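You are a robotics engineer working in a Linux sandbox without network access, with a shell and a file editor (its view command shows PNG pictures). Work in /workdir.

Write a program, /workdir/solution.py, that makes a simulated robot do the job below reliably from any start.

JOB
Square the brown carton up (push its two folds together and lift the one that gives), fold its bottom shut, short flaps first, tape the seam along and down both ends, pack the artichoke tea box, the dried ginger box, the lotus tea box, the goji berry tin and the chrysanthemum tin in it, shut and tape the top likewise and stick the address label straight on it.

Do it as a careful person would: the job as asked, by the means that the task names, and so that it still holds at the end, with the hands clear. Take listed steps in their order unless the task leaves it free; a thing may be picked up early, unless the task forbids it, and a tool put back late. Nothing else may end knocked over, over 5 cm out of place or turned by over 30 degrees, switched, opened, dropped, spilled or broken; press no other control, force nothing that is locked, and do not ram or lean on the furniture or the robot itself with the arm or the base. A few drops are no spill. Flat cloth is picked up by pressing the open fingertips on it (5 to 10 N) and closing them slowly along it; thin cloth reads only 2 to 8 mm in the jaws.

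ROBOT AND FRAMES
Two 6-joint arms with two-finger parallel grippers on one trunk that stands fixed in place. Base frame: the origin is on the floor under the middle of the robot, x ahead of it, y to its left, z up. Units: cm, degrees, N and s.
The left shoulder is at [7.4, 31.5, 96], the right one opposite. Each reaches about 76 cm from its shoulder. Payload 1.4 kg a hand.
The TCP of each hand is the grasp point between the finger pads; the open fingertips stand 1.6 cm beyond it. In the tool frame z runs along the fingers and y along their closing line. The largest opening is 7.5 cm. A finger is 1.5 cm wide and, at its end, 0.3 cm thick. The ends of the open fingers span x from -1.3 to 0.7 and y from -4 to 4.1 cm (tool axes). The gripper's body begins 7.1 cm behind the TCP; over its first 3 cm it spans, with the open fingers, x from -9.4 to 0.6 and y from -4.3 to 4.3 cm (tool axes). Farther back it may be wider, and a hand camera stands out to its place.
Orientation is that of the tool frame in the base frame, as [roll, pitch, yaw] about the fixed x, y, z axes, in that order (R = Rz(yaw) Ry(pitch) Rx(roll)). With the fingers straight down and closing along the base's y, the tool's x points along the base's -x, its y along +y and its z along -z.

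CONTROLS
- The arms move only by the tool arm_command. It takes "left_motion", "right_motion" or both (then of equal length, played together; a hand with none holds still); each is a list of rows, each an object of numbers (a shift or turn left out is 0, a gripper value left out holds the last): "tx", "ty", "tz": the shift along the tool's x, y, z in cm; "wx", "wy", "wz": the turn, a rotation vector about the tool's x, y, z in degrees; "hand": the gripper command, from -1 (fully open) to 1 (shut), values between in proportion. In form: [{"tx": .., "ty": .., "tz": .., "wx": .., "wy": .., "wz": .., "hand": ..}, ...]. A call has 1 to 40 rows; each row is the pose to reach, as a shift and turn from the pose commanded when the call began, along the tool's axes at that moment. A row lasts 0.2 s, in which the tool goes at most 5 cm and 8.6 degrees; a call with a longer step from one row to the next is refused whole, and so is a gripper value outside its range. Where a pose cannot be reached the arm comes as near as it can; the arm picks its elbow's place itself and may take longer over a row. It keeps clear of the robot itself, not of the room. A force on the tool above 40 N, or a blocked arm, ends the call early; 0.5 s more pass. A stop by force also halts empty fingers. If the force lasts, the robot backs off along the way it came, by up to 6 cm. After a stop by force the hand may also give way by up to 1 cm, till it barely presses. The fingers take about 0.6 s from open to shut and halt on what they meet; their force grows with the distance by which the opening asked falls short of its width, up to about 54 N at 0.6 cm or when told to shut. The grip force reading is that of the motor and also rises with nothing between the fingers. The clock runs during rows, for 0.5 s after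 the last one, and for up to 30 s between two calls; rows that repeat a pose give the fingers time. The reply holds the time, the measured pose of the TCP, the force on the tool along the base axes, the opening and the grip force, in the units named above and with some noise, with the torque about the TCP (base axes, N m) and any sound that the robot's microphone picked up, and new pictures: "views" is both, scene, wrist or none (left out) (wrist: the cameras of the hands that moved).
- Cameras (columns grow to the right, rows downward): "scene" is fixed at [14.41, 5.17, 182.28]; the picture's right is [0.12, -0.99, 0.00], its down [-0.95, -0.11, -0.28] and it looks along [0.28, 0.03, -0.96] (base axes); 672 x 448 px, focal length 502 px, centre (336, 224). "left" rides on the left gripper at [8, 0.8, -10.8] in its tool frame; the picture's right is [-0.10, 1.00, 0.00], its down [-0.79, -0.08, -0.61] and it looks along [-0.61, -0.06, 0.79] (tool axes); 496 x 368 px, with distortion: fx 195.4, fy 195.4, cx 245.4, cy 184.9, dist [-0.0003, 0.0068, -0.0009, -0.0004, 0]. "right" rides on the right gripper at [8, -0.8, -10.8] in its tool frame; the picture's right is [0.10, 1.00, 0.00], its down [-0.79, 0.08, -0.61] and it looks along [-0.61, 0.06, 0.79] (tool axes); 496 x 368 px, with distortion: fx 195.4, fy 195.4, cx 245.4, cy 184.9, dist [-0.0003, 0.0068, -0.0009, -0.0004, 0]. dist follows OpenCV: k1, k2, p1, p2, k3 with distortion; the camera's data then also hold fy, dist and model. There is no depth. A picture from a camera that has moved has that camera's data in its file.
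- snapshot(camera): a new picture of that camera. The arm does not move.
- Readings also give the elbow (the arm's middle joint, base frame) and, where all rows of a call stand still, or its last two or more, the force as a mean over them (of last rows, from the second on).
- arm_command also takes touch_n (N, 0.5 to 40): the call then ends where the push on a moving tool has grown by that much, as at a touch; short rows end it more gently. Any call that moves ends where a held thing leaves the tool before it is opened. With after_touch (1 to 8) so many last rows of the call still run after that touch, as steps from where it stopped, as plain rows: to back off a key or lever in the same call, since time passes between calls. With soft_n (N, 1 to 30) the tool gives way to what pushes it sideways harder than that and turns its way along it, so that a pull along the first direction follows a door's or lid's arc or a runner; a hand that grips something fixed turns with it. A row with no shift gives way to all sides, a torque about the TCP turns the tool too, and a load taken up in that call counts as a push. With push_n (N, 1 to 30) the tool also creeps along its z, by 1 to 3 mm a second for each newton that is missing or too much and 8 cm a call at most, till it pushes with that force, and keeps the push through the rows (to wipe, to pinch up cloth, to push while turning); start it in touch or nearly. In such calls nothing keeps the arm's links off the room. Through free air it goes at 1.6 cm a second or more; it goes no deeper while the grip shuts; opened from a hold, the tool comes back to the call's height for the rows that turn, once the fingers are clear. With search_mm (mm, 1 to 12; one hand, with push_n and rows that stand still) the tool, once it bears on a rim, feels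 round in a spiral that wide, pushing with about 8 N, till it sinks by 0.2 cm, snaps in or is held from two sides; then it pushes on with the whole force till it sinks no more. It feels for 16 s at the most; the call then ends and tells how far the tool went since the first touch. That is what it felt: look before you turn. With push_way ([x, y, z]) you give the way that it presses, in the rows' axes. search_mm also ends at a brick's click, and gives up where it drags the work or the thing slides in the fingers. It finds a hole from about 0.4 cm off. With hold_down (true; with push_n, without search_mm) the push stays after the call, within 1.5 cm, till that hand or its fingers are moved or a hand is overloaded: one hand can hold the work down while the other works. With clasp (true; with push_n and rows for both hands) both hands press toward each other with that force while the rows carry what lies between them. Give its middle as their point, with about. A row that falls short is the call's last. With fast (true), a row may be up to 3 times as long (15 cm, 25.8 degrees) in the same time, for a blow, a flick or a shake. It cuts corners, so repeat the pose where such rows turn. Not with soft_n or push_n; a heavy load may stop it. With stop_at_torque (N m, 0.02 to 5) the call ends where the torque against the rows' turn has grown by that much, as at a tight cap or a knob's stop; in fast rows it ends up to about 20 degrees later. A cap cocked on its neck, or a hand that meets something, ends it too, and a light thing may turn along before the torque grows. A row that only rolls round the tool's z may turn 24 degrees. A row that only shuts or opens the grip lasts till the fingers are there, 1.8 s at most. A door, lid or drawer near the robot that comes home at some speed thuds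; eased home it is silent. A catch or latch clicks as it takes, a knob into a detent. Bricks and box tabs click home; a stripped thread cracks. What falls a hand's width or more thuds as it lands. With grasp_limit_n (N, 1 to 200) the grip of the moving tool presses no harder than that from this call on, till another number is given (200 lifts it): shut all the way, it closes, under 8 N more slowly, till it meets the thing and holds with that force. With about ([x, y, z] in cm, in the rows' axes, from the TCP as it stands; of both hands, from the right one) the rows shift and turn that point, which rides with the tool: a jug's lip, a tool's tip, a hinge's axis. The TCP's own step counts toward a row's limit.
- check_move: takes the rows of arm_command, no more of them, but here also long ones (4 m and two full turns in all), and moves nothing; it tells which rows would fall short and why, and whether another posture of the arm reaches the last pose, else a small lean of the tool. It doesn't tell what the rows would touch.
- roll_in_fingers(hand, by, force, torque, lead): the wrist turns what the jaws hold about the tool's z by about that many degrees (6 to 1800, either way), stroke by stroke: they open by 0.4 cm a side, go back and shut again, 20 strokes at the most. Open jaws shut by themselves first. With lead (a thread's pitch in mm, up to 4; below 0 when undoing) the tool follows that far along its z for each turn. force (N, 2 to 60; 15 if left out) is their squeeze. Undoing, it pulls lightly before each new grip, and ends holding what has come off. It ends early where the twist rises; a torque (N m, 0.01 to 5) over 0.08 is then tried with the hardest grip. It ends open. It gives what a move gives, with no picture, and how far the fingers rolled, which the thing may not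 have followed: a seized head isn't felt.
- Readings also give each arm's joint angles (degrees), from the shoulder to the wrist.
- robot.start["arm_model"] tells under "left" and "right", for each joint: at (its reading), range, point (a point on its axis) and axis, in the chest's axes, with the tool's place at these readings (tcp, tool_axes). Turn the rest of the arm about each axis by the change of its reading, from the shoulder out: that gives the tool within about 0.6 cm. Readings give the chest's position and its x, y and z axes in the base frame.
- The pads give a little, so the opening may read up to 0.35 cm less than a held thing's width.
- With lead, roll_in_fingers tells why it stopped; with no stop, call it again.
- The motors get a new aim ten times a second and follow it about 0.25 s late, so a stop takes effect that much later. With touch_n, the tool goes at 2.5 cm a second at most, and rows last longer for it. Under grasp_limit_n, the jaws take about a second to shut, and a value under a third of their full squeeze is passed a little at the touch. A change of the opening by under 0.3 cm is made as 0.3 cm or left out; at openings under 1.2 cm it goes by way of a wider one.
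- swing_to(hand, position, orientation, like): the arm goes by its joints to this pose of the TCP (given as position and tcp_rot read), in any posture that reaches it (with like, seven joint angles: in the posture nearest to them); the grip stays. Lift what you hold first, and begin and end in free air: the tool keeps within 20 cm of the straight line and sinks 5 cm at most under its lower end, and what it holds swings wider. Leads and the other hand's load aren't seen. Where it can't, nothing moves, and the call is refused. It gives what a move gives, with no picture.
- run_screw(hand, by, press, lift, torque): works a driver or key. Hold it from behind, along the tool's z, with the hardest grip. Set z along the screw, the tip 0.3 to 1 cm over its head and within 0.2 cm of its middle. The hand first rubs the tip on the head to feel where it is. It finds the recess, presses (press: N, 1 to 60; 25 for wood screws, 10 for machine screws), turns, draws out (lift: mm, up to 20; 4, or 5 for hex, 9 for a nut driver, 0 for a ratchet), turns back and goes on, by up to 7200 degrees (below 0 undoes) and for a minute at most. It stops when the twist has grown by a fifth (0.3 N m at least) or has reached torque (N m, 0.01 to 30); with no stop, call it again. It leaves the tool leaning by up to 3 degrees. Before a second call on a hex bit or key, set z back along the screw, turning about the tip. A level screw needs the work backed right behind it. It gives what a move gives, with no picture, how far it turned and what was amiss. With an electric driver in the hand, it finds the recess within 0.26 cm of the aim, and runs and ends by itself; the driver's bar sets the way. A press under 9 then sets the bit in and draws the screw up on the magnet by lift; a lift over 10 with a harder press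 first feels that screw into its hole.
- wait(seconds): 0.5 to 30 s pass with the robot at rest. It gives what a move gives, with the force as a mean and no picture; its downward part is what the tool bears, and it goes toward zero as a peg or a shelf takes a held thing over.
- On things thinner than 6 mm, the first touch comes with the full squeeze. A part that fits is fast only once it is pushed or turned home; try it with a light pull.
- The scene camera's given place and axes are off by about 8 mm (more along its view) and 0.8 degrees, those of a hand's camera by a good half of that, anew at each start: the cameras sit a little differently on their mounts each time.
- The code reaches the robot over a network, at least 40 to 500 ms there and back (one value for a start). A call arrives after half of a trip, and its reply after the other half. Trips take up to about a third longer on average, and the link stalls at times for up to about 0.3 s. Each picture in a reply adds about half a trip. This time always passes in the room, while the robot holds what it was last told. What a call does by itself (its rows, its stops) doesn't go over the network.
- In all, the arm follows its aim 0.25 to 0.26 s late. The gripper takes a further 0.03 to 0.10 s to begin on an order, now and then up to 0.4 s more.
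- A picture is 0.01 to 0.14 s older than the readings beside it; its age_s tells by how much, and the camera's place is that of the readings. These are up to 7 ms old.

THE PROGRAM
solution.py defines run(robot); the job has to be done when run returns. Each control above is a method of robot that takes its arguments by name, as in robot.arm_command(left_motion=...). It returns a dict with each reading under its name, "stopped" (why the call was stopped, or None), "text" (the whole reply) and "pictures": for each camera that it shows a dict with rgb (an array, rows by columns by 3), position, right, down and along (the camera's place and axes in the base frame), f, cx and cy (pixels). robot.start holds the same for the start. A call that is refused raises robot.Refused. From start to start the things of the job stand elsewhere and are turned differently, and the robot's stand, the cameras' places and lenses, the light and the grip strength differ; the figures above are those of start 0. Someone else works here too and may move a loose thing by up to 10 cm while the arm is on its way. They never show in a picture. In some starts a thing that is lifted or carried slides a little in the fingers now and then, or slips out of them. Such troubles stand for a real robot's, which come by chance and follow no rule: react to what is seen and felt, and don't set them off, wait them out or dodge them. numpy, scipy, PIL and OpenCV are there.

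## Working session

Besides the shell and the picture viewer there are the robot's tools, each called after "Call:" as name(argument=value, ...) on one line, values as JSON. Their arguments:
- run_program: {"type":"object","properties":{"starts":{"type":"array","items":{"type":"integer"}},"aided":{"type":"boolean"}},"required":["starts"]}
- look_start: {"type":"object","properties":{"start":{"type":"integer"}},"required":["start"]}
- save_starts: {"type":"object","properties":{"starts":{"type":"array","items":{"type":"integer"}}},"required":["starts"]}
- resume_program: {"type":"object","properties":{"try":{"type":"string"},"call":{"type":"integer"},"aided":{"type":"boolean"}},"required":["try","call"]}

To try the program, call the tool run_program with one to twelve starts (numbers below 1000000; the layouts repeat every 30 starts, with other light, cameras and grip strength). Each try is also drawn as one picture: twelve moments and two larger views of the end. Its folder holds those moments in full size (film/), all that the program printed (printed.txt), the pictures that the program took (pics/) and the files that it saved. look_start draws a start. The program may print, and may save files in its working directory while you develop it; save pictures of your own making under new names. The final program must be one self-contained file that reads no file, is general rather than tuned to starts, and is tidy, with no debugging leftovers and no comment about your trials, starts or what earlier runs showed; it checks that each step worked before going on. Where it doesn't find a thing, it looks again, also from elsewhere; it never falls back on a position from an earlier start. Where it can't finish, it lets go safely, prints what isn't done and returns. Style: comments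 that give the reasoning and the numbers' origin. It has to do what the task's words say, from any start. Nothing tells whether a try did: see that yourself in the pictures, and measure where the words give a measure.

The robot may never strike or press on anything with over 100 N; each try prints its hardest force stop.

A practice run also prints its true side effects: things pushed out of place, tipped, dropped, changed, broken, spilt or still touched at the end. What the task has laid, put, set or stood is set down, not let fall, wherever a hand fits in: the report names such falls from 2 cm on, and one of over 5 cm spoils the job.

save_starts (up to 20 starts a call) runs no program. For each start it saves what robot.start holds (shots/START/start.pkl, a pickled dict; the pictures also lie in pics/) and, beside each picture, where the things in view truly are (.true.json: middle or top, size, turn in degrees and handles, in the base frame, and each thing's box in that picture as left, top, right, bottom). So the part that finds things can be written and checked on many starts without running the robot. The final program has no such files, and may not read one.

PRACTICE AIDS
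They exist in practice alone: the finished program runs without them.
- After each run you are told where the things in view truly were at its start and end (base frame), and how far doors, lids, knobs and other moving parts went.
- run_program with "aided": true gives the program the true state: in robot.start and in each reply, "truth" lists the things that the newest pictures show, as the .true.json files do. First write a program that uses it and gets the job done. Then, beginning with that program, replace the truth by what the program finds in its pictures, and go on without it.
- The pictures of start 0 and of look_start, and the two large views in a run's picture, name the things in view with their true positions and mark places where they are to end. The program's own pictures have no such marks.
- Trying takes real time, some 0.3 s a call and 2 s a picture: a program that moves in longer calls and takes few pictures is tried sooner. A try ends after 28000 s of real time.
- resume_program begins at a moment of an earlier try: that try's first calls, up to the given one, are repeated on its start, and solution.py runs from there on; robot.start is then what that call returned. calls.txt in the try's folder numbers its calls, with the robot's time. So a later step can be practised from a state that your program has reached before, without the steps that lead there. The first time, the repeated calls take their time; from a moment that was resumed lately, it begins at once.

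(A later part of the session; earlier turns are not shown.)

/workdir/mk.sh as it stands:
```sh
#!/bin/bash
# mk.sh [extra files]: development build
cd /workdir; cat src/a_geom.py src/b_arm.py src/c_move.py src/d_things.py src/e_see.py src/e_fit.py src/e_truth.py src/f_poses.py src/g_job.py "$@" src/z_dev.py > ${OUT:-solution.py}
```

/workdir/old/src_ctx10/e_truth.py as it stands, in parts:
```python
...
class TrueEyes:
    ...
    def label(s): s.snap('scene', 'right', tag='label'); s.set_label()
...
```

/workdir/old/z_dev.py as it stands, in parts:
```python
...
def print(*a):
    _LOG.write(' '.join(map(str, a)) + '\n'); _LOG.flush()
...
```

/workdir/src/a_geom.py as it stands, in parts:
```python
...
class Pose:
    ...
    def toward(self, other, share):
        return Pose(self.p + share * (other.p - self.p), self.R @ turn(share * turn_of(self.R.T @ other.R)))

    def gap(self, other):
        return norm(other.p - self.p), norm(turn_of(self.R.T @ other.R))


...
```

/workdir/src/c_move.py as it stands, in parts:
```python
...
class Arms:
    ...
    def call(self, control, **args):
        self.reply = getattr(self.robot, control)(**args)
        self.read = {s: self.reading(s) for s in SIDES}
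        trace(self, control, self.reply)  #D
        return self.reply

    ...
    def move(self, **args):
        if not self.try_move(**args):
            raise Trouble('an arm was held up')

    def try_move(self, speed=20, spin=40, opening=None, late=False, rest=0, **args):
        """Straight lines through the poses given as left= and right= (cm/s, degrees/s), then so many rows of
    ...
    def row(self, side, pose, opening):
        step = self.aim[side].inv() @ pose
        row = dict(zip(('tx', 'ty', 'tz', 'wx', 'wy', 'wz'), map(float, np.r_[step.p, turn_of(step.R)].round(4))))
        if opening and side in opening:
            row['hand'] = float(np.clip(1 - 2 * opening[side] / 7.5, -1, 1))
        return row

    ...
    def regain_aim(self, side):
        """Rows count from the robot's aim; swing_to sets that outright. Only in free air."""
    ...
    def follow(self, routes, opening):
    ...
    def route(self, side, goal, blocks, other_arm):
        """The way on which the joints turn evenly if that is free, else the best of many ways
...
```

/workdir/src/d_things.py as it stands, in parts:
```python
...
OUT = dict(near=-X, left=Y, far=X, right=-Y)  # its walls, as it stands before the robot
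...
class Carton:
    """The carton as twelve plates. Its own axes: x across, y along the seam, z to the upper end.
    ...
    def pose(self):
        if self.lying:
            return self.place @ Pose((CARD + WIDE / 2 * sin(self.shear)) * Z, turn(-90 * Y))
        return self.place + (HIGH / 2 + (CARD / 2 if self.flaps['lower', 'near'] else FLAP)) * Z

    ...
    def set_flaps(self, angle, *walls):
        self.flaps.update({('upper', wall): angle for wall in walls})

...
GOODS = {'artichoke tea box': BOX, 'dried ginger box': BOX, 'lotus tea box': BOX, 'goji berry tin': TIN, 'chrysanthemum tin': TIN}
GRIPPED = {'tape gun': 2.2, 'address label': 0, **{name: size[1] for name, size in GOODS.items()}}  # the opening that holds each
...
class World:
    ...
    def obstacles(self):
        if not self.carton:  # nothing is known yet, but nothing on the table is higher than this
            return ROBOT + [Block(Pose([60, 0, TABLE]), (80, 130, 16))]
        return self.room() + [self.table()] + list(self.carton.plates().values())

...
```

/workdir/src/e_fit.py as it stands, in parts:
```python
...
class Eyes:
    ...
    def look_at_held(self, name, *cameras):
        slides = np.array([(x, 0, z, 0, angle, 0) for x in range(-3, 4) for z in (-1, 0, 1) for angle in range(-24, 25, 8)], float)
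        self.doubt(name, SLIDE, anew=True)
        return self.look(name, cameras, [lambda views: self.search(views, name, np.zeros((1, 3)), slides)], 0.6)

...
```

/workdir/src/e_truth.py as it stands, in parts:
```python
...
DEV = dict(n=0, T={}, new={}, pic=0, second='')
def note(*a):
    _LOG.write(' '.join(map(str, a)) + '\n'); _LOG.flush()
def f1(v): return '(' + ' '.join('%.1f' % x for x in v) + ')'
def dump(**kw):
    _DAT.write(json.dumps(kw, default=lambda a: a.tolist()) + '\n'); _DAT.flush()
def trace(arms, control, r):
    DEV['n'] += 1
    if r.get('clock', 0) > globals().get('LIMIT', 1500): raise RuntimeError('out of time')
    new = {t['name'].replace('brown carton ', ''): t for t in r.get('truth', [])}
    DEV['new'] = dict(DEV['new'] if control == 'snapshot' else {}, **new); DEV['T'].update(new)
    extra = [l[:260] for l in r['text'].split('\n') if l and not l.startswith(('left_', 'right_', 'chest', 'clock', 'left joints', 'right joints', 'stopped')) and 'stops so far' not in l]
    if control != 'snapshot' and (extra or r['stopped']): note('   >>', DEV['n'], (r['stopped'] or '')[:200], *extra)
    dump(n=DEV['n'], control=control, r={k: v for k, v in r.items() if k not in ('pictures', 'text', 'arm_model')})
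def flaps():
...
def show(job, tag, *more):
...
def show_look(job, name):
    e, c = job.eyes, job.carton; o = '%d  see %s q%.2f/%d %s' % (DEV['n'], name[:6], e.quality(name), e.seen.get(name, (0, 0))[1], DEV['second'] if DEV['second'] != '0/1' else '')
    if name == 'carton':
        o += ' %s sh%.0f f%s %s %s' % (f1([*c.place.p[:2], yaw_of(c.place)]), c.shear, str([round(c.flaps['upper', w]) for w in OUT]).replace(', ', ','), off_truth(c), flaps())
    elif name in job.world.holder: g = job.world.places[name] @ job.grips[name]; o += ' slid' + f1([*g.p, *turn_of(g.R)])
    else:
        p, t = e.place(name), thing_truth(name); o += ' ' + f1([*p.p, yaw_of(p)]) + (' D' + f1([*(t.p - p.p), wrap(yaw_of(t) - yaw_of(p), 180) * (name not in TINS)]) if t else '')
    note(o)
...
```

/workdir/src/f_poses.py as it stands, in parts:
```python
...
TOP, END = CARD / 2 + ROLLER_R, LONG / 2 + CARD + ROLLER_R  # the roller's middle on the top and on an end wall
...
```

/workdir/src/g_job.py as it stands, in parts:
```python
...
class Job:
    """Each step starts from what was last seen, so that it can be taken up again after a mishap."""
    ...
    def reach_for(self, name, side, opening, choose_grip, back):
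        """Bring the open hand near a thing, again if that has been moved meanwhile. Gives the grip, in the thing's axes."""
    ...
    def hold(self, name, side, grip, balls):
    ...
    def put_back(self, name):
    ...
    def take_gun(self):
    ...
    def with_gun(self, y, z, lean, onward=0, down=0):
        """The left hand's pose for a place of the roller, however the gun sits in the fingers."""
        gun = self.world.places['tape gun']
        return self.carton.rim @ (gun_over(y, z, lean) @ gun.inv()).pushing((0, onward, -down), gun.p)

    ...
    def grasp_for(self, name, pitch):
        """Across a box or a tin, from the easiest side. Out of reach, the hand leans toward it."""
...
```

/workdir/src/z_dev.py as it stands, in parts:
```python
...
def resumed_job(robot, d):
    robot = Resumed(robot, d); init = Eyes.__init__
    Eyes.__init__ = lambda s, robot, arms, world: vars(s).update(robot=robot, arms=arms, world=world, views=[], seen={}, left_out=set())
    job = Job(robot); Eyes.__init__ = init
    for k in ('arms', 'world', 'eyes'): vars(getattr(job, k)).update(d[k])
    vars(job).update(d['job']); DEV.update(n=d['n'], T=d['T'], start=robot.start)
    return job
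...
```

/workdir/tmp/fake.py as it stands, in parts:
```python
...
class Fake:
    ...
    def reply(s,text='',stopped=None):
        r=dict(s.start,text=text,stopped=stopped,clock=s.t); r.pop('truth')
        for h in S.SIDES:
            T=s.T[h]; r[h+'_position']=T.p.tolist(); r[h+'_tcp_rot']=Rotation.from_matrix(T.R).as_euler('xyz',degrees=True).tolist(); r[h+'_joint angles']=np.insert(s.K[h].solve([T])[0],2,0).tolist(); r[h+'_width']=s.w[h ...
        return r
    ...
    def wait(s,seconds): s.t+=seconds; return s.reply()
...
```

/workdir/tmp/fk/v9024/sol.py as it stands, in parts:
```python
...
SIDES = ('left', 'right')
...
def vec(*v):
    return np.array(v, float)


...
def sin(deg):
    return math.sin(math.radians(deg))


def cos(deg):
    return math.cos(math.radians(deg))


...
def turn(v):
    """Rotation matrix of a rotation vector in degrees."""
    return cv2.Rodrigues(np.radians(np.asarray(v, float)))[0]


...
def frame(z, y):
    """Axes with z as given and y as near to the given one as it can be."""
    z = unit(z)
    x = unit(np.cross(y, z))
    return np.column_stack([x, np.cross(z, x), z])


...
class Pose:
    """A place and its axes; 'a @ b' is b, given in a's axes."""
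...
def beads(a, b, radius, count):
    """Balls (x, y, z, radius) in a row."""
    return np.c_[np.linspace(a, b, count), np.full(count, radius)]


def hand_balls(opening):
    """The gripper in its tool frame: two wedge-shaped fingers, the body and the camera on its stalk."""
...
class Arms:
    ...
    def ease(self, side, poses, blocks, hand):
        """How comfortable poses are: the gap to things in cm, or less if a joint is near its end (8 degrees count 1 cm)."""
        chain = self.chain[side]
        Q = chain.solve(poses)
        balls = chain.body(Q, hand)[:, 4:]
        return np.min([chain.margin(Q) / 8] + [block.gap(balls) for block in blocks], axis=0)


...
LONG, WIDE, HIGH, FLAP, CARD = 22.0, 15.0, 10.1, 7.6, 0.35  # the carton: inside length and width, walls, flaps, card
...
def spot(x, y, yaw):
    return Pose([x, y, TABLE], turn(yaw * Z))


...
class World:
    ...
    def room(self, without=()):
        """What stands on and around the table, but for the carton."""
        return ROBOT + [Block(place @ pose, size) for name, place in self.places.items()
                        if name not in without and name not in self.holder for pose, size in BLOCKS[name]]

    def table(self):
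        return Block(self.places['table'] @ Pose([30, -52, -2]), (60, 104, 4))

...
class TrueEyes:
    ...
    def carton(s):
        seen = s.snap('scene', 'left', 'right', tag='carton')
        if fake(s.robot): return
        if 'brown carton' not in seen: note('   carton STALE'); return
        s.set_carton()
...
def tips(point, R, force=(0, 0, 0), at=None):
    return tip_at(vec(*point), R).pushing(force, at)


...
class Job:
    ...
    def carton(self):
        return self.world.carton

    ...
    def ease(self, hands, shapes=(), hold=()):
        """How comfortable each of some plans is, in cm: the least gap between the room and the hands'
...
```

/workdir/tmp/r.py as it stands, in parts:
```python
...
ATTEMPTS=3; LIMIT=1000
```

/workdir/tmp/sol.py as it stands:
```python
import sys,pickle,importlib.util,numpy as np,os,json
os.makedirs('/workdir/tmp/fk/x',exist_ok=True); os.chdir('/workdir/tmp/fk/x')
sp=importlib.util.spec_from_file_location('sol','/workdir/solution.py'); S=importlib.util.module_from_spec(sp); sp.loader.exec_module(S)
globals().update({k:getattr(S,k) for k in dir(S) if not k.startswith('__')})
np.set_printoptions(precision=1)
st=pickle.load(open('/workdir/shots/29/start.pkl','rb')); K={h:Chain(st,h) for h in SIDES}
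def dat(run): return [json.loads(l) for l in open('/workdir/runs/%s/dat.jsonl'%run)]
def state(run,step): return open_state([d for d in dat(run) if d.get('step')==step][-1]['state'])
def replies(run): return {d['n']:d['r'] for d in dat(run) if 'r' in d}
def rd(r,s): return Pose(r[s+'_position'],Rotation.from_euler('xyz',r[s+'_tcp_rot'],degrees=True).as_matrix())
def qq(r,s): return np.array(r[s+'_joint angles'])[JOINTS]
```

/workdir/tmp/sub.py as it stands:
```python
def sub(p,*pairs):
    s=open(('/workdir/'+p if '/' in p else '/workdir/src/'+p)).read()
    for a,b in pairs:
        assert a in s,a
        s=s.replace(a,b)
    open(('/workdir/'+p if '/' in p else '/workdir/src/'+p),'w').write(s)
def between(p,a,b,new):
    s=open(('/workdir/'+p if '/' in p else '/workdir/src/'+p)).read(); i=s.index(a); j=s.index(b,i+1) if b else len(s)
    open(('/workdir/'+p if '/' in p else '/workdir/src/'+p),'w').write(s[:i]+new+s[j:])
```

View /workdir/tmp/a.png

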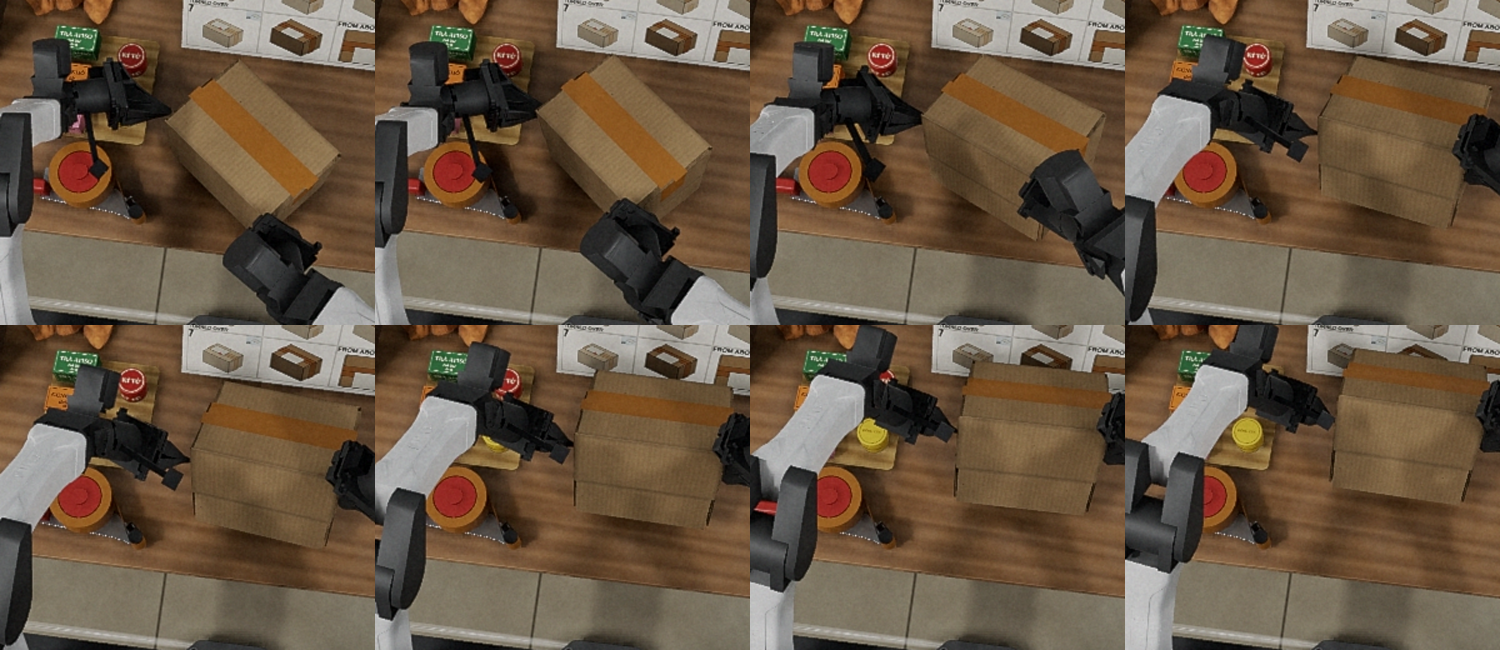

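```bash
cd /workdir && cat >> tmp/sol.py <<'E'
class _R:
    class Refused(Exception): pass
def job_at(run,step): return resumed_job(_R(),state(run,step))
E
cat > tmp/c2.py <<'E'
exec(open('/workdir/tmp/sol.py').read())
J=[job_at('029_start%d'%s,4) for s in (0,2,7,17,18,24)]
def clasp(side,c,s,spin,off=0):
    sign=1 if side=='left' else -1; back=vec(-cos(s),0,sin(s))
    R=frame(-sign*Y*sin(c)-back*cos(c),np.cross(back,Y))@turn(spin*Z)
    return tips(sign*(LONG/2+CARD+.3+off)*Y,R)
hb=hand_balls(0); far=hb[hb[:,2]<-1]
def way(start,end,D,C=(12.4,11.6)):
    first=start@Pose([WIDE/2+CARD-C[0],0,C[1]]); foot=end@Pose(-(HIGH/2+FLAP)*X)
    return [first]+[foot@Pose(turn(t*Y)@vec(-C[0],0,C[1]),turn(h*Y)) for t,h in((50,D),(90,D))]
for side in SIDES:
  sign=1 if side=='left' else -1
  for D in (20,35,50):
    res=[]
    for c in (30,38,46,54,62):
      for spin in range(-180,180,30):
        for s in range(0,91,10):
            P=clasp(side,c,s,spin); plane=((P@far[:,:3])[:,1]*sign-far[:,3]).min()-LONG/2-CARD
            if plane<.2: continue
            e=[]
            for j in J:
                st_=j.carton.place; end=spot(st_.p[0]+5,st_.p[1]-5,-18)
                e.append(j.arms.ease(side,[p@P for p in way(st_,end,D)],j.world.room()+[j.world.table()],hb))
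            e=np.array(e); res.append((round(e.min(),1),c,s,spin,round(plane,1),e.min(0)))
    print(side,D,*sorted(res,key=lambda r:-r[0])[:4],sep='\n   ')
E
time python3 tmp/c2.py | sed 's/np.float64//g; s/array//'
```

```text
left
   20
   ((4.3), 30, 40, 60, (1.0), ([4.3, 6.7, 5.5]))
   ((3.6), 38, 40, 60, (1.8), ([3.6, 5.6, 4.4]))
   ((3.6), 38, 40, 90, (1.1), ([3.6, 5.7, 4.3]))
   ((3.5), 30, 30, 60, (1.0), ([3.5, 6.5, 6.5]))
left
   35
   ((3.5), 30, 30, 60, (1.0), ([3.5, 6.1, 4.6]))
   ((2.8), 38, 30, 30, (0.5), ([2.8, 5.7, 3.3]))
   ((2.8), 38, 30, 60, (1.8), ([2.8, 5.7, 4. ]))
   ((2.3), 46, 30, 30, (2.4), ([2.3, 4.7, 2.4]))
left
   50
   ((1.9), 38, 20, 30, (0.5), ([1.9, 5.1, 2.6]))
   ((1.5), 46, 20, 0, (1.7), ([1.5, 4.8, 1.8]))
   ((1.5), 46, 20, 30, (2.4), ([1.5, 4.5, 1.9]))
   ((1.3), 30, 20, 60, (1.0), ([1.3, 5.2, 3.1]))
right
   20
   ((4.1), 38, 80, 90, (1.1), ([4.1, 5.8, 4.8]))
   ((3.6), 46, 90, 90, (2.0), ([3.6, 4.9, 3.7]))
   ((3.2), 54, 90, 0, (0.7), ([3.2, 4.3, 3.7]))
   ((3.1), 38, 90, 90, (1.1), ([4.6, 4.6, 3.1]))
right
   35
   ((3.1), 54, 90, 0, (0.7), ([3.2, 3.4, 3.1]))
   ((2.9), 54, 80, 0, (0.7), ([2.9, 3.9, 3.7]))
   ((2.7), 46, 80, 90, (2.0), ([2.7, 4.6, 2.9]))
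   ((2.6), 38, 60, 120, (1.8), ([2.6, 6.1, 5.1]))
right
   50
   ((2.6), 38, 60, 120, (1.8), ([2.6, 4.8, 3.5]))
   ((2.6), 54, 70, 0, (0.7), ([2.6, 3.7, 3.6]))
   ((2.4), 54, 60, 0, (0.7), ([2.4, 4.3, 3.7]))
   ((2.2), 54, 60, -30, (0.5), ([2.2, 4.3, 2.8]))
real	0m21.585s
user	0m21.584s
sys	0m0.099s
```

```bash
cd /workdir && cp -r src old/src_ctx11 && python3 - <<'E'
import sys; sys.path.insert(0,'tmp')
from sub import *
sub('src/e_truth.py',("dump(n=DEV['n'], control=control, r=","dump(n=DEV['n'], control=control, extra=extra, r="))
E
cat > exp/q1.py <<'E'

def dev_of(a, tag, s='left'):
    d, g = a.aim[s].p - a.read[s].p, a.pose(s).p - a.goal[s].p
    note(DEV['n'], tag, 'aim-read', f1(d), '%.1f' % a.aim[s].gap(a.read[s])[1], 'z%.1f' % a.read[s].p[2], 'pitch%.1f' % math.degrees(math.asin(-a.read[s].R[2, 2])), 'lag', f1(g), 'F', f1(a.reply[s + '_wrist_force']), 't%.1f' % a.reply['clock'])
def expA(self):
    a = self.arms; real = self.world.carton
    self.take_gun(); dev_of(a, 'lifted')
    self.world.carton = Carton(spot(44, 3, -36), lying=False, shear=90); self.carton.set_flaps(90, *OUT)
    P = self.with_gun(2, TOP + 4.5, 15); blocks = self.world.obstacles(); self.world.carton = real
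    a.follow({'left': a.route('left', P, blocks, None)}, None); dev_of(a, 'there')
    def raw(tag, dz, n=3, **kw):
        goal = a.aim['left'] + dz * Z; start = a.aim['left']
        r = a.call('arm_command', left_motion=[a.row('left', start.toward(goal, (k + 1) / n), None) for k in range(n)], **kw)
        a.aim['left'] = a.read['left'] if r['stopped'] else goal; dev_of(a, tag + ' %+.0f' % dz)
    for k in range(2):
        a.wait(1); dev_of(a, 'wait')
        raw('still', 0); raw('raw', 3); raw('raw', 3); raw('raw', -6)
        a.goal['left'] = P; a.regain_aim('left'); dev_of(a, 'swing')
    raw('soft', 3, soft_n=30); raw('soft', -3, soft_n=30); raw('fast', 3, fast=True); raw('fast', -3, fast=True)
    raw('touch', 3, 6, touch_n=0.5); a.wait(1); dev_of(a, 'wait'); raw('still', 0); raw('raw', 3); raw('raw', -3)
    a.goal['left'] = P; a.regain_aim('left'); dev_of(a, 'swing')
    a.try_move(left=P + 3 * Z); dev_of(a, 'up'); a.try_move(left=P); dev_of(a, 'down')
    a.goal['left'] = P; a.regain_aim('left'); dev_of(a, 'swing')
    self.put_back('tape gun'); dev_of(a, 'back')
def expG(self):
    arms, world = self.arms, self.world
    for name, pitch in (('lotus tea box', 35), ('goji berry tin', 37), ('artichoke tea box', 35), ('chrysanthemum tin', 0)):
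        width = GRIPPED[name]
        grip = self.reach_for(name, 'left', 7.2, lambda: self.grasp_for(name, pitch), 7 * Z)
        grasp = world.places[name] @ grip
        arms.move(left=[grasp + 3.5 * Z, grasp], speed=7, rest=1)
        arms.grip('left', 0, grasp_limit_n=12); show(self, 'grip', name)
        self.hold(name, 'left', grip, beads(*np.outer((-1, 1), X) * (GOODS[name][0] - width) / 2, 2.9, 2))
        arms.move(left=grasp + 7 * Z, speed=10); show(self, 'up', name)
        self.eyes.look_at_held(name, 'scene', 'left'); show_look(self, name)
        self.put_back(name); show(self, 'back', name)
def expL(self):
    old = Carton.rim
    Carton.rim = property(lambda c: c.place @ Pose((WIDE + 1.5 * CARD) * Z, turn(-40 * Z)) @ Pose(-3.1 * X))
    self.label()
def steps(self):
    t = [t for t in self.eyes.robot.start['truth'] if t['name'] == 'address label'][0]['centre'][0]
    if min(abs(t - x) for x in (52.7, 45.3, 55.8)) < .06:
        return [('survey', self.survey), ('A', lambda: expA(self))] + [('G', lambda: expG(self))] * (abs(t - 45.3) > .06)
    return [('survey', self.survey), ('square', self.square), ('L', lambda: expL(self))]
Job.steps = steps; ATTEMPTS = 1; LIMIT = 175
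E
./mk.sh exp/q1.py && timeout 300 python3 tmp/fake.py 2,26 -v 2>&1 | tail -20 | cut -c1-200
```

```text
    t = [t for t in self.eyes.robot.start['truth'] if t['name'] == 'address label'][0]['centre'][0]
2 t0 E G
Traceback (most recent call last):
  File "/workdir/tmp/fake.py", line 74, in <module>
    try: S.run(f)
         ~~~~~^^^
  File "/workdir/solution.py", line 2236, in run
    for k, (name, step) in enumerate(job.steps()):
                                     ~~~~~~~~~^^
  File "/workdir/solution.py", line 2190, in steps
    t = [t for t in self.eyes.robot.start['truth'] if t['name'] == 'address label'][0]['centre'][0]
                    ^^^^^^^^^^^^^^^
AttributeError: 'FakeEyes' object has no attribute 'robot'
```

```bash
cd /workdir && sed -i 's/self.eyes.robot.start/self.arms.robot.start/' exp/q1.py && ./mk.sh exp/q1.py && timeout 300 python3 tmp/fake.py 2,26,7,18 -v 2>&1 | grep -v "aim-read" | grep -E "^[0-9]+ t|Err|TROUBLE|label" | cut -c1-260
```

```text
2 t136 E G 0.1 1.3 1.0 1.7 expG:l.8x5x4=0.3 expG:l.5x5x4=-0.3 put_backT:l.j3=1.6 put_back:l.j3=-10.0
grasp label 0 ease 5.6
   >> 31  CLEAR label:2132 arms=-0.1
   >> 32  CLEAR label:2132 arms=0.0
   >> 33  CLEAR label:2132 arms=1.0
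   >> 34  CLEAR label:2132 arms=2.7
   >> 35  CLEAR label:2134 l j3=-10.0 arms=-0.3
   >> 36  CLEAR label:2136 arms=-0.5
   >> 37  CLEAR label:2137 arms=-0.8
   >> 42  CLEAR label:2143 l j3=-10.0
   >> 43  CLEAR label:2143 l j3=-10.0
   >> 44  CLEAR label:2146 l j3=-10.0
   >> 45  CLEAR label:2147T l j3=-6.5
26 t117 E 3.0 3.0 G 5.6 approachT:l.j3=-10.0 approachT:arms=0.0 label:arms=-0.8 label:l.j3=-10.0 labelT:l.j3=-6.5
grasp label 7 ease 2.4
   >> 31  CLEAR label:2132 arms=1.3
   >> 32  CLEAR label:2132 arms=1.9
   >> 33  CLEAR label:2132 arms=2.8
   >> 35  CLEAR label:2134 arms=-1.0
   >> 36  CLEAR label:2136 arms=-1.3
   >> 37  CLEAR label:2137 arms=-1.5
7 t115 E 0.2 0.7 G 2.4 approachT:r.24x84x5=0.2 push_folds:l.11x11x6=-0.1 push_folds:r.24x84x5=0.2 push_folds:r.11x8x0=-0.4 push_folds:r.12x12x8=-0.7 overbend:l.11x11x6=-0.1 overbend:l.5x5x4=0.1 approachT:arms=1.2 label:arms=-1.5
grasp label 3 ease 0.7
   >> 31  CLEAR label:2132 arms=0.1
   >> 32  CLEAR label:2132 arms=0.2
   >> 33  CLEAR label:2132 arms=1.0
   >> 34  CLEAR label:2132 arms=2.6
   >> 35  CLEAR label:2134 l j3=-10.0 arms=-0.4
   >> 36  CLEAR label:2136 arms=-0.7
   >> 37  CLEAR label:2137 arms=-1.1
   >> 39  CLEAR label:2143 l j3=-10.0
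   >> 42  CLEAR label:2143 l j3=-10.0
   >> 43  CLEAR label:2143 l j3=-10.0
   >> 44  CLEAR label:2146 l j3=-10.0
   >> 45  CLEAR label:2147T l j3=-10.0
18 t117 E 2.4 2.9 G 0.7 reach_forT:r.carton=0.6 approachT:l.j3=-10.0 approachT:arms=0.0 label:arms=-1.1 label:l.j3=-10.0 labelT:l.j3=-10.0
```

```bash
cd /workdir && sed -i 's/Pose((WIDE + 1.5 \* CARD) \* Z, turn(-40 \* Z))/Pose([-3, 3.5, WIDE + 1.5 * CARD], turn(-32 * Z))/' exp/q1.py && ./mk.sh exp/q1.py && timeout 300 python3 tmp/fake.py 26,18,7 2>&1 | cut -c1-260
```

```text
26 t117 E 3.0 3.0 G 5.6 approachT:arms=1.3 label:arms=-0.8
18 t116 E 2.4 2.9 G 0.7 reach_forT:r.carton=0.6 approachT:l.j3=-10.0 approachT:arms=1.2 label:arms=-0.8 label:l.j3=3.8
7 t115 E 0.2 0.7 G 2.4 approachT:r.24x84x5=0.2 push_folds:l.11x11x6=-0.1 push_folds:r.24x84x5=0.2 push_folds:r.11x8x0=-0.4 push_folds:r.12x12x8=-0.7 overbend:l.11x11x6=-0.1 overbend:l.5x5x4=0.1 approachT:arms=1.2 label:arms=-1.5
```

Call:
run_program(starts=[2,17,0,26,7], aided=true)

```text
start 2: the program ran to its end; ended at 164 s after 97 calls; force stops 0; side effects: none; picture: runs/030_start2/film.png
truly, at the start (base frame, cm): brown carton middle [41.8, 1.0, 74.2], turned -90.0 degrees; artichoke tea box middle [49.6, 37.0, 76.8], turned -5.0 degrees; brown carton inside top [37.3, 1.0, 81.8], turned -90.0 degrees; dried ginger box middle [49.0, 29.6, 76.8], turned -5.0 degrees; lotus tea box middle [48.4, 22.2, 76.8], turned -5.0 degrees; goji berry tin middle [60.2, 33.9, 76.8], turned -5.0 degrees; chrysanthemum tin middle [59.4, 23.9, 76.8], turned -5.0 degrees; address label middle [52.7, -31.5, 81.5], turned -90.0 degrees; brown carton back bottom flap middle [32.9, -14.0, 75.1], turned to 0.0 degrees (shut 90.0, open 0.0); brown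 carton front bottom flap middle [32.9, 1.0, 74.2], turned to 0.0 degrees (shut 90.0, open 0.0); brown carton back wall middle [41.8, -14.0, 75.1], turned to 178.0 degrees (shut 90.0, open 0.0); brown carton left bottom flap middle [33.3, 4.5, 74.8], turned to 0.0 degrees (shut 90.0, open 0.0); brown carton left wall middle [41.8, 4.5, 74.8], turned to 2.0 degrees (shut 90.0, open 0.0); brown carton back top flap middle [50.7, -14.0, 75.1], turned to 0.0 degrees (shut 90.0, open 0.0); brown carton front top flap middle [50.7, 1.0, 74.2], turned to 0.0 degrees (shut 90.0, open 0.0); brown carton left top flap middle [50.3, 4.5, 74.8], turned to 0.0 degrees (shut 90.0, open 0.0)
truly, at the end (base frame, cm): brown carton middle [41.8, 1.0, 74.2], turned -90.0 degrees; artichoke tea box middle [49.7, 36.9, 76.8], turned -6.0 degrees; brown carton inside top [37.3, 1.0, 81.8], turned -90.0 degrees; dried ginger box middle [49.0, 29.6, 76.8], turned -5.0 degrees; lotus tea box middle [48.4, 22.3, 76.8], turned -5.0 degrees; goji berry tin middle [60.2, 34.1, 76.8], turned -7.0 degrees; chrysanthemum tin middle [61.5, 21.8, 76.8], turned -5.0 degrees; address label middle [52.7, -31.5, 81.5], turned -90.0 degrees; herb order board middle [54.0, 29.4, 74.4], turned -5.0 degrees; orange baby t-shirt middle [75.0, 33.7, 77.2], its own corners (two of the hem, then the upper outer ends) [[69.8, 30.3, 74.2], [73.5, 32.3, 74.2], [83.1, 28.7, 74.6], [71.3, 42.7, 74.1]], the middle of its top edge [83.0, 38.5, 74.7], 25% lying open; brown carton left top flap middle [50.3, 4.5, 74.8], turned to 0.0 degrees (shut 90.0, open 0.0); brown carton front top flap middle [50.7, 1.0, 74.2], turned to 0.0 degrees (shut 90.0, open 0.0); red tape gun middle [35.0, 29.2, 76.9], turned -90.0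 degrees; brown carton left wall middle [41.8, 4.5, 74.8], turned to 2.0 degrees (shut 90.0, open 0.0); carton leaflet middle [72.8, -7.5, 87.3], turned -90.0 degrees; brown carton right bottom flap middle [33.3, -17.5, 74.4], turned to -0.0 degrees (shut 90.0, open 0.0)
truly, parts that move: brown carton back bottom flap turns from 90 (shut) to 0 (open) degrees: 0 at the start, 0 to 0 on the way, 0 at the end; brown carton front bottom flap turns from 90 (shut) to 0 (open) degrees: 0 at the start, 0 to 0 on the way, 0 at the end; brown carton back wall turns from 90 (shut) to 0 (open) degrees: 178 at the start, 178 to 178 on the way, 178 at the end; brown carton left bottom flap turns from 90 (shut) to 0 (open) degrees: 0 at the start, 0 to 0 on the way, 0 at the end; brown carton left wall turns from 90 (shut) to 0 (open) degrees: 2 at the start, 2 to 2 on the way, 2 at the end; brown carton back top flap turns from 90 (shut) to 0 (open) degrees: 0 at the start, 0 to 0 on the way, 0 at the end; brown carton front top flap turns from 90 (shut) to 0 (open) degrees: 0 at the start, 0 to 0 on the way, 0 at the end; brown carton left top flap turns from 90 (shut) to 0 (open) degrees: 0 at the start, 0 to 0 on the way, 0 at the end

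start 17: the program ran to its end; ended at 71 s after 44 calls; force stops 0; side effects: none; picture: runs/030_start17/film.png
truly, at the start (base frame, cm): brown carton middle [41.7, -3.0, 74.2], turned -88.0 degrees; artichoke tea box middle [60.0, 26.5, 76.8], turned -90.0 degrees; brown carton inside top [37.3, -3.2, 81.8], turned -88.0 degrees; dried ginger box middle [52.6, 26.5, 76.8], turned -90.0 degrees; lotus tea box middle [45.2, 26.5, 76.8], turned -90.0 degrees; goji berry tin middle [57.8, 15.7, 76.8], turned -90.0 degrees; chrysanthemum tin middle [47.8, 15.7, 76.8], turned -90.0 degrees; address label middle [45.3, -36.8, 81.5], turned -85.0 degrees; label feeder middle [47.9, -36.6, 77.7], turned -85.0 degrees; brown carton right bottom flap middle [34.0, -21.9, 74.4], turned to -0.0 degrees (shut 90.0, open 0.0); brown carton back bottom flap middle [33.5, -18.4, 75.1], turned to 0.0 degrees (shut 90.0, open 0.0); brown carton right wall middle [42.5, -21.6, 74.4], turned to 2.0 degrees (shut 90.0, open 0.0); water cooler cool paddle middle [59.3, 54.5, 80.1], turned to -0.0 degrees (shut 0.0, open 22.0); water cooler cold paddle middle [59.3, 65.5, 80.1], turned to -0.0 degrees (shut 0.0, open 22.0); brown carton back wall middle [42.3, -18.0, 75.1], turned to 178.0 degrees (shut 90.0, open 0.0); red tape gun middle [34.3, 25.3, 76.9], turned -90.0 degrees
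truly, at the end (base frame, cm): artichoke tea box middle [60.0, 26.5, 76.8], turned -90.0 degrees; brown carton inside top [37.3, -3.2, 81.8], turned -88.0 degrees; dried ginger box middle [52.6, 26.5, 76.8], turned -90.0 degrees; lotus tea box middle [45.2, 26.5, 76.8], turned -90.0 degrees; goji berry tin middle [57.8, 15.7, 76.8], turned -90.0 degrees; chrysanthemum tin middle [47.8, 15.7, 76.8], turned -90.0 degrees; address label middle [45.3, -36.8, 81.5], turned -85.0 degrees; red tape gun middle [35.0, 25.3, 76.9], turned -90.0 degrees; herb order board middle [52.8, 21.5, 74.4], turned -90.0 degrees; brown carton left bottom flap middle [33.1, 0.1, 74.8], turned to 0.0 degrees (shut 90.0, open 0.0); brown carton left wall middle [41.6, 0.5, 74.8], turned to 2.0 degrees (shut 90.0, open 0.0); brown carton right bottom flap middle [34.0, -21.9, 74.4], turned to -0.0 degrees (shut 90.0, open 0.0); label feeder middle [47.9, -36.6, 77.7], turned -85.0 degrees; brown carton back bottom flap middle [33.5, -18.4, 75.1], turned to 0.0 degrees (shut 90.0, open 0.0); brown carton front bottom flap middle [32.9, -3.4, 74.2], turned to 0.0 degrees (shut 90.0, open 0.0); brown carton left top flap middle [50.1, 0.8, 74.8], turned to 0.0 degrees (shut 90.0, open 0.0)
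truly, parts that move: brown carton right bottom flap turns from 90 (shut) to 0 (open) degrees: -0 at the start, -0 to -0 on the way, -0 at the end; brown carton back bottom flap turns from 90 (shut) to 0 (open) degrees: 0 at the start, 0 to 0 on the way, 0 at the end; brown carton right wall turns from 90 (shut) to 0 (open) degrees: 2 at the start, 2 to 2 on the way, 2 at the end; water cooler cool paddle turns from 0 (shut) to 22 (open) degrees: -0 at the start, -0 to -0 on the way, -0 at the end; water cooler cold paddle turns from 0 (shut) to 22 (open) degrees: -0 at the start, -0 to -0 on the way, -0 at the end; brown carton back wall turns from 90 (shut) to 0 (open) degrees: 178 at the start, 178 to 178 on the way, 178 at the end; brown carton back top flap turns from 90 (shut) to 0 (open) degrees: 0 at the start, 0 to 0 on the way, 0 at the end; brown carton left bottom flap turns from 90 (shut) to 0 (open) degrees: 0 at the start, 0 to 0 on the way, 0 at the end

start 0: the program ran to its end; ended at 147 s after 98 calls; force stops 0; side effects: none; picture: runs/030_start0/film.png
truly, at the start (base frame, cm): brown carton middle [44.8, 3.5, 74.2], turned -79.0 degrees; artichoke tea box middle [65.2, 36.1, 76.8], turned -91.0 degrees; brown carton inside top [40.4, 2.6, 81.8], turned -79.0 degrees; dried ginger box middle [57.9, 36.2, 76.8], turned -91.0 degrees; lotus tea box middle [50.5, 36.3, 76.8], turned -91.0 degrees; goji berry tin middle [62.9, 25.4, 76.8], turned -91.0 degrees; chrysanthemum tin middle [52.9, 25.5, 76.8], turned -91.0 degrees; address label middle [55.8, -31.3, 81.5], turned -77.0 degrees; brown carton right bottom flap middle [40.1, -16.4, 74.4], turned to -0.0 degrees (shut 90.0, open 0.0); brown carton back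 bottom flap middle [39.0, -13.0, 75.1], turned to 0.0 degrees (shut 90.0, open 0.0); label feeder middle [58.3, -30.7, 77.7], turned -77.0 degrees; red tape gun middle [39.3, 34.0, 76.9], turned -90.0 degrees; brown carton back wall middle [47.7, -11.2, 75.1], turned to 178.0 degrees (shut 90.0, open 0.0)
truly, at the end (base frame, cm): artichoke tea box middle [67.1, 35.3, 76.8], turned -93.0 degrees; brown carton inside top [40.4, 2.6, 81.8], turned -79.0 degrees; dried ginger box middle [57.6, 36.4, 76.8], turned -92.0 degrees; lotus tea box middle [50.4, 36.2, 76.8], turned -91.0 degrees; goji berry tin middle [62.6, 25.2, 76.8], turned -91.0 degrees; chrysanthemum tin middle [52.8, 25.6, 76.8], turned -90.0 degrees; address label middle [55.8, -31.3, 81.5], turned -77.0 degrees; herb order board middle [58.0, 31.2, 74.4], turned -91.0 degrees; red tape gun middle [39.1, 34.1, 76.9], turned -90.0 degrees; brown carton left top flap middle [52.4, 8.6, 74.8], turned to 0.0 degrees (shut 90.0, open 0.0); brown carton left wall middle [44.1, 6.9, 74.8], turned to 2.0 degrees (shut 90.0, open 0.0); brown carton front top flap middle [53.5, 5.2, 74.2], turned to 0.0 degrees (shut 90.0, open 0.0); brown carton left bottom flap middle [35.8, 5.2, 74.8], turned to 0.0 degrees (shut 90.0, open 0.0); orange baby t-shirt middle [80.0, 38.7, 77.2], its own corners (two of the hem, then the upper outer ends) [[74.8, 35.3, 74.2], [78.5, 37.3, 74.2], [88.1, 33.7, 74.6], [76.3, 47.7, 74.1]], the middle of its top edge [88.0, 43.5, 74.7], 25% lying open; brown carton front bottom flap middle [36.1, 1.7, 74.2], turned to 0.0 degrees (shut 90.0, open 0.0); brown carton right bottom flap middle [40.1, -16.4, 74.4], turned to -0.0 degrees (shut 90.0, open 0.0)
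truly, parts that move: brown carton right bottom flap turns from 90 (shut) to 0 (open) degrees: -0 at the start, -0 to -0 on the way, -0 at the end; brown carton back bottom flap turns from 90 (shut) to 0 (open) degrees: 0 at the start, 0 to 0 on the way, 0 at the end; brown carton back wall turns from 90 (shut) to 0 (open) degrees: 178 at the start, 178 to 178 on the way, 178 at the end; brown carton left bottom flap turns from 90 (shut) to 0 (open) degrees: 0 at the start, 0 to 0 on the way, 0 at the end; brown carton left wall turns from 90 (shut) to 0 (open) degrees: 2 at the start, 2 to 2 on the way, 2 at the end; brown carton right wall turns from 90 (shut) to 0 (open) degrees: 2 at the start, 2 to 2 on the way, 2 at the end; brown carton left top flap turns from 90 (shut) to 0 (open) degrees: 0 at the start, 0 to 0 on the way, 0 at the end; brown carton front bottom flap turns from 90 (shut) to 0 (open) degrees: 0 at the start, 0 to 0 on the way, 0 at the end

start 26: the program ran to its end; ended at 137 s after 83 calls; force stops 0; side effects: none; picture: runs/030_start26/film.png
truly, at the start (base frame, cm): brown carton middle [46.8, 1.0, 74.2], turned -90.0 degrees; artichoke tea box middle [65.0, 31.5, 76.8], turned -90.0 degrees; brown carton inside top [42.3, 1.0, 81.8], turned -90.0 degrees; dried ginger box middle [57.6, 31.5, 76.8], turned -90.0 degrees; lotus tea box middle [50.2, 31.5, 76.8], turned -90.0 degrees; goji berry tin middle [62.8, 20.7, 76.8], turned -90.0 degrees; chrysanthemum tin middle [52.8, 20.7, 76.8], turned -90.0 degrees; address label middle [57.7, -31.5, 81.5], turned -90.0 degrees; brown carton front bottom flap middle [37.9, 1.0, 74.2], turned to 0.0 degrees (shut 90.0, open 0.0); brown carton left bottom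 flap middle [38.3, 4.5, 74.8], turned to 0.0 degrees (shut 90.0, open 0.0); brown carton back bottom flap middle [37.9, -14.0, 75.1], turned to 0.0 degrees (shut 90.0, open 0.0); brown carton left wall middle [46.8, 4.5, 74.8], turned to 2.0 degrees (shut 90.0, open 0.0); brown carton back wall middle [46.8, -14.0, 75.1], turned to 178.0 degrees (shut 90.0, open 0.0); brown carton left top flap middle [55.3, 4.5, 74.8], turned to 0.0 degrees (shut 90.0, open 0.0); brown carton front top flap middle [55.7, 1.0, 74.2], turned to 0.0 degrees (shut 90.0, open 0.0); brown carton back top flap middle [55.7, -14.0, 75.1], turned to 0.0 degrees (shut 90.0, open 0.0)
truly, at the end (base frame, cm): brown carton middle [43.5, 1.5, 74.2], turned -92.0 degrees; artichoke tea box middle [65.0, 31.5, 76.8], turned -90.0 degrees; dried ginger box middle [57.6, 31.5, 76.8], turned -90.0 degrees; lotus tea box middle [50.2, 31.5, 76.8], turned -90.0 degrees; goji berry tin middle [62.8, 20.7, 76.8], turned -90.0 degrees; chrysanthemum tin middle [52.8, 20.7, 76.8], turned -90.0 degrees; address label middle [40.1, -2.4, 87.8], turned -34.0 degrees; red tape gun middle [39.3, 29.0, 76.9], turned -90.0 degrees; brown carton right bottom flap middle [34.5, -13.1, 80.8], turned to -0.0 degrees (shut 90.0, open 0.0); brown carton left bottom flap middle [35.2, 9.2, 81.0], turned to -0.0 degrees (shut 90.0, open 0.0); brown carton back bottom flap middle [34.4, -5.7, 87.5], turned to 1.4 degrees (shut 90.0, open 0.0); brown carton right wall middle [43.0, -13.4, 80.8], turned to 60.2 degrees (shut 90.0, open 0.0); brown carton back wall middle [43.3, -5.9, 87.6], turned to 119.8 degrees (shut 90.0, open 0.0); brown carton left wall middle [43.7, 8.9, 81.0], turned to 60.2 degrees (shut 90.0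, open 0.0); brown carton right top flap middle [51.5, -13.6, 80.8], turned to -0.0 degrees (shut 90.0, open 0.0); label feeder middle [60.3, -31.5, 77.7], turned -90.0 degrees
truly, parts that move: brown carton front bottom flap turns from 90 (shut) to 0 (open) degrees: 0 at the start, 0 to 1.2 on the way, 1.2 at the end; brown carton left bottom flap turns from 90 (shut) to 0 (open) degrees: 0 at the start, 0 to 0 on the way, -0 at the end; brown carton back bottom flap turns from 90 (shut) to 0 (open) degrees: 0 at the start, 0 to 1.4 on the way, 1.4 at the end; brown carton left wall turns from 90 (shut) to 0 (open) degrees: 2 at the start, 2 to 118.7 on the way, 60.2 at the end; brown carton back wall turns from 90 (shut) to 0 (open) degrees: 178 at the start, 45 to 178 on the way, 119.8 at the end; brown carton left top flap turns from 90 (shut) to 0 (open) degrees: 0 at the start, 0 to 2.6 on the way, 1.2 at the end; brown carton front top flap turns from 90 (shut) to 0 (open) degrees: 0 at the start, 0 to 0.3 on the way, 0.3 at the end; brown carton back top flap turns from 90 (shut) to 0 (open) degrees: 0 at the start, 0 to 0 on the way, 0 at the end

start 7: the program ran to its end; ended at 147 s after 83 calls; force stops 0; side effects: none; picture: runs/030_start7/film.png
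truly, at the start (base frame, cm): brown carton middle [31.1, 0.5, 74.2], turned -84.0 degrees; artichoke tea box middle [55.0, 31.5, 76.8], turned -90.0 degrees; brown carton inside top [26.6, 0.0, 81.8], turned -84.0 degrees; dried ginger box middle [47.6, 31.5, 76.8], turned -90.0 degrees; lotus tea box middle [40.2, 31.5, 76.8], turned -90.0 degrees; goji berry tin middle [52.8, 20.7, 76.8], turned -90.0 degrees; chrysanthemum tin middle [42.8, 20.7, 76.8], turned -90.0 degrees; address label middle [41.8, -35.3, 81.5], turned -66.0 degrees; brown carton front bottom flap middle [22.2, -0.5, 74.2], turned to 0.0 degrees (shut 90.0, open 0.0); brown carton left wall middle [30.7, 4.0, 74.8], turned to 2.0 degrees (shut 90.0, open 0.0); brown carton left bottom flap middle [22.3, 3.1, 74.8], turned to 0.0 degrees (shut 90.0, open 0.0); brown carton back wall middle [32.6, -14.4, 75.1], turned to 178.0 degrees (shut 90.0, open 0.0); brown carton back bottom flap middle [23.8, -15.4, 75.1], turned to 0.0 degrees (shut 90.0, open 0.0); brown carton front top flap middle [39.9, 1.4, 74.2], turned to 0.0 degrees (shut 90.0, open 0.0); brown carton left top flap middle [39.2, 4.9, 74.8], turned to 0.0 degrees (shut 90.0, open 0.0); brown carton back top flap middle [41.5, -13.5, 75.1], turned to 0.0 degrees (shut 90.0, open 0.0)
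truly, at the end (base frame, cm): brown carton middle [36.1, 0.7, 74.2], turned -70.0 degrees; artichoke tea box middle [55.0, 31.5, 76.8], turned -90.0 degrees; dried ginger box middle [47.6, 31.5, 76.8], turned -90.0 degrees; lotus tea box middle [40.2, 31.5, 76.8], turned -90.0 degrees; goji berry tin middle [52.8, 20.7, 76.8], turned -90.0 degrees; chrysanthemum tin middle [42.8, 20.7, 76.8], turned -90.0 degrees; address label middle [43.2, -34.8, 81.5], turned -66.0 degrees; red tape gun middle [28.5, 29.1, 76.9], turned -89.0 degrees; brown carton right bottom flap middle [33.1, -16.1, 80.8], turned to 0.0 degrees (shut 90.0, open 0.0); label feeder middle [45.6, -33.8, 77.7], turned -66.0 degrees; brown carton back bottom flap middle [30.2, -9.2, 87.6], turned to 1.4 degrees (shut 90.0, open 0.0); brown carton right wall middle [41.1, -13.3, 80.8], turned to 60.8 degrees (shut 90.0, open 0.0); brown carton back wall middle [38.6, -6.2, 87.6], turned to 119.2 degrees (shut 90.0, open 0.0); herb order board middle [47.8, 26.5, 74.4], turned -90.0 degrees; brown carton left top flap middle [41.6, 10.5, 81.0], turned to 1.2 degrees (shut 90.0, open 0.0); brown carton left wall middle [33.6, 7.7, 81.0], turned to 60.8 degrees (shut 90.0, open 0.0)
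truly, parts that move: brown carton front bottom flap turns from 90 (shut) to 0 (open) degrees: 0 at the start, 0 to 1.3 on the way, 1.3 at the end; brown carton left wall turns from 90 (shut) to 0 (open) degrees: 2 at the start, 2 to 135 on the way, 60.8 at the end; brown carton left bottom flap turns from 90 (shut) to 0 (open) degrees: 0 at the start, 0 to 0 on the way, -0 at the end; brown carton back wall turns from 90 (shut) to 0 (open) degrees: 178 at the start, 45 to 178 on the way, 119.2 at the end; brown carton back bottom flap turns from 90 (shut) to 0 (open) degrees: 0 at the start, 0 to 1.4 on the way, 1.4 at the end; brown carton front top flap turns from 90 (shut) to 0 (open) degrees: 0 at the start, 0 to 0.5 on the way, 0.5 at the end; brown carton left top flap turns from 90 (shut) to 0 (open) degrees: 0 at the start, 0 to 4.6 on the way, 1.2 at the end; brown carton back top flap turns from 90 (shut) to 0 (open) degrees: 0 at the start, 0 to 0 on the way, 0 at the end
```

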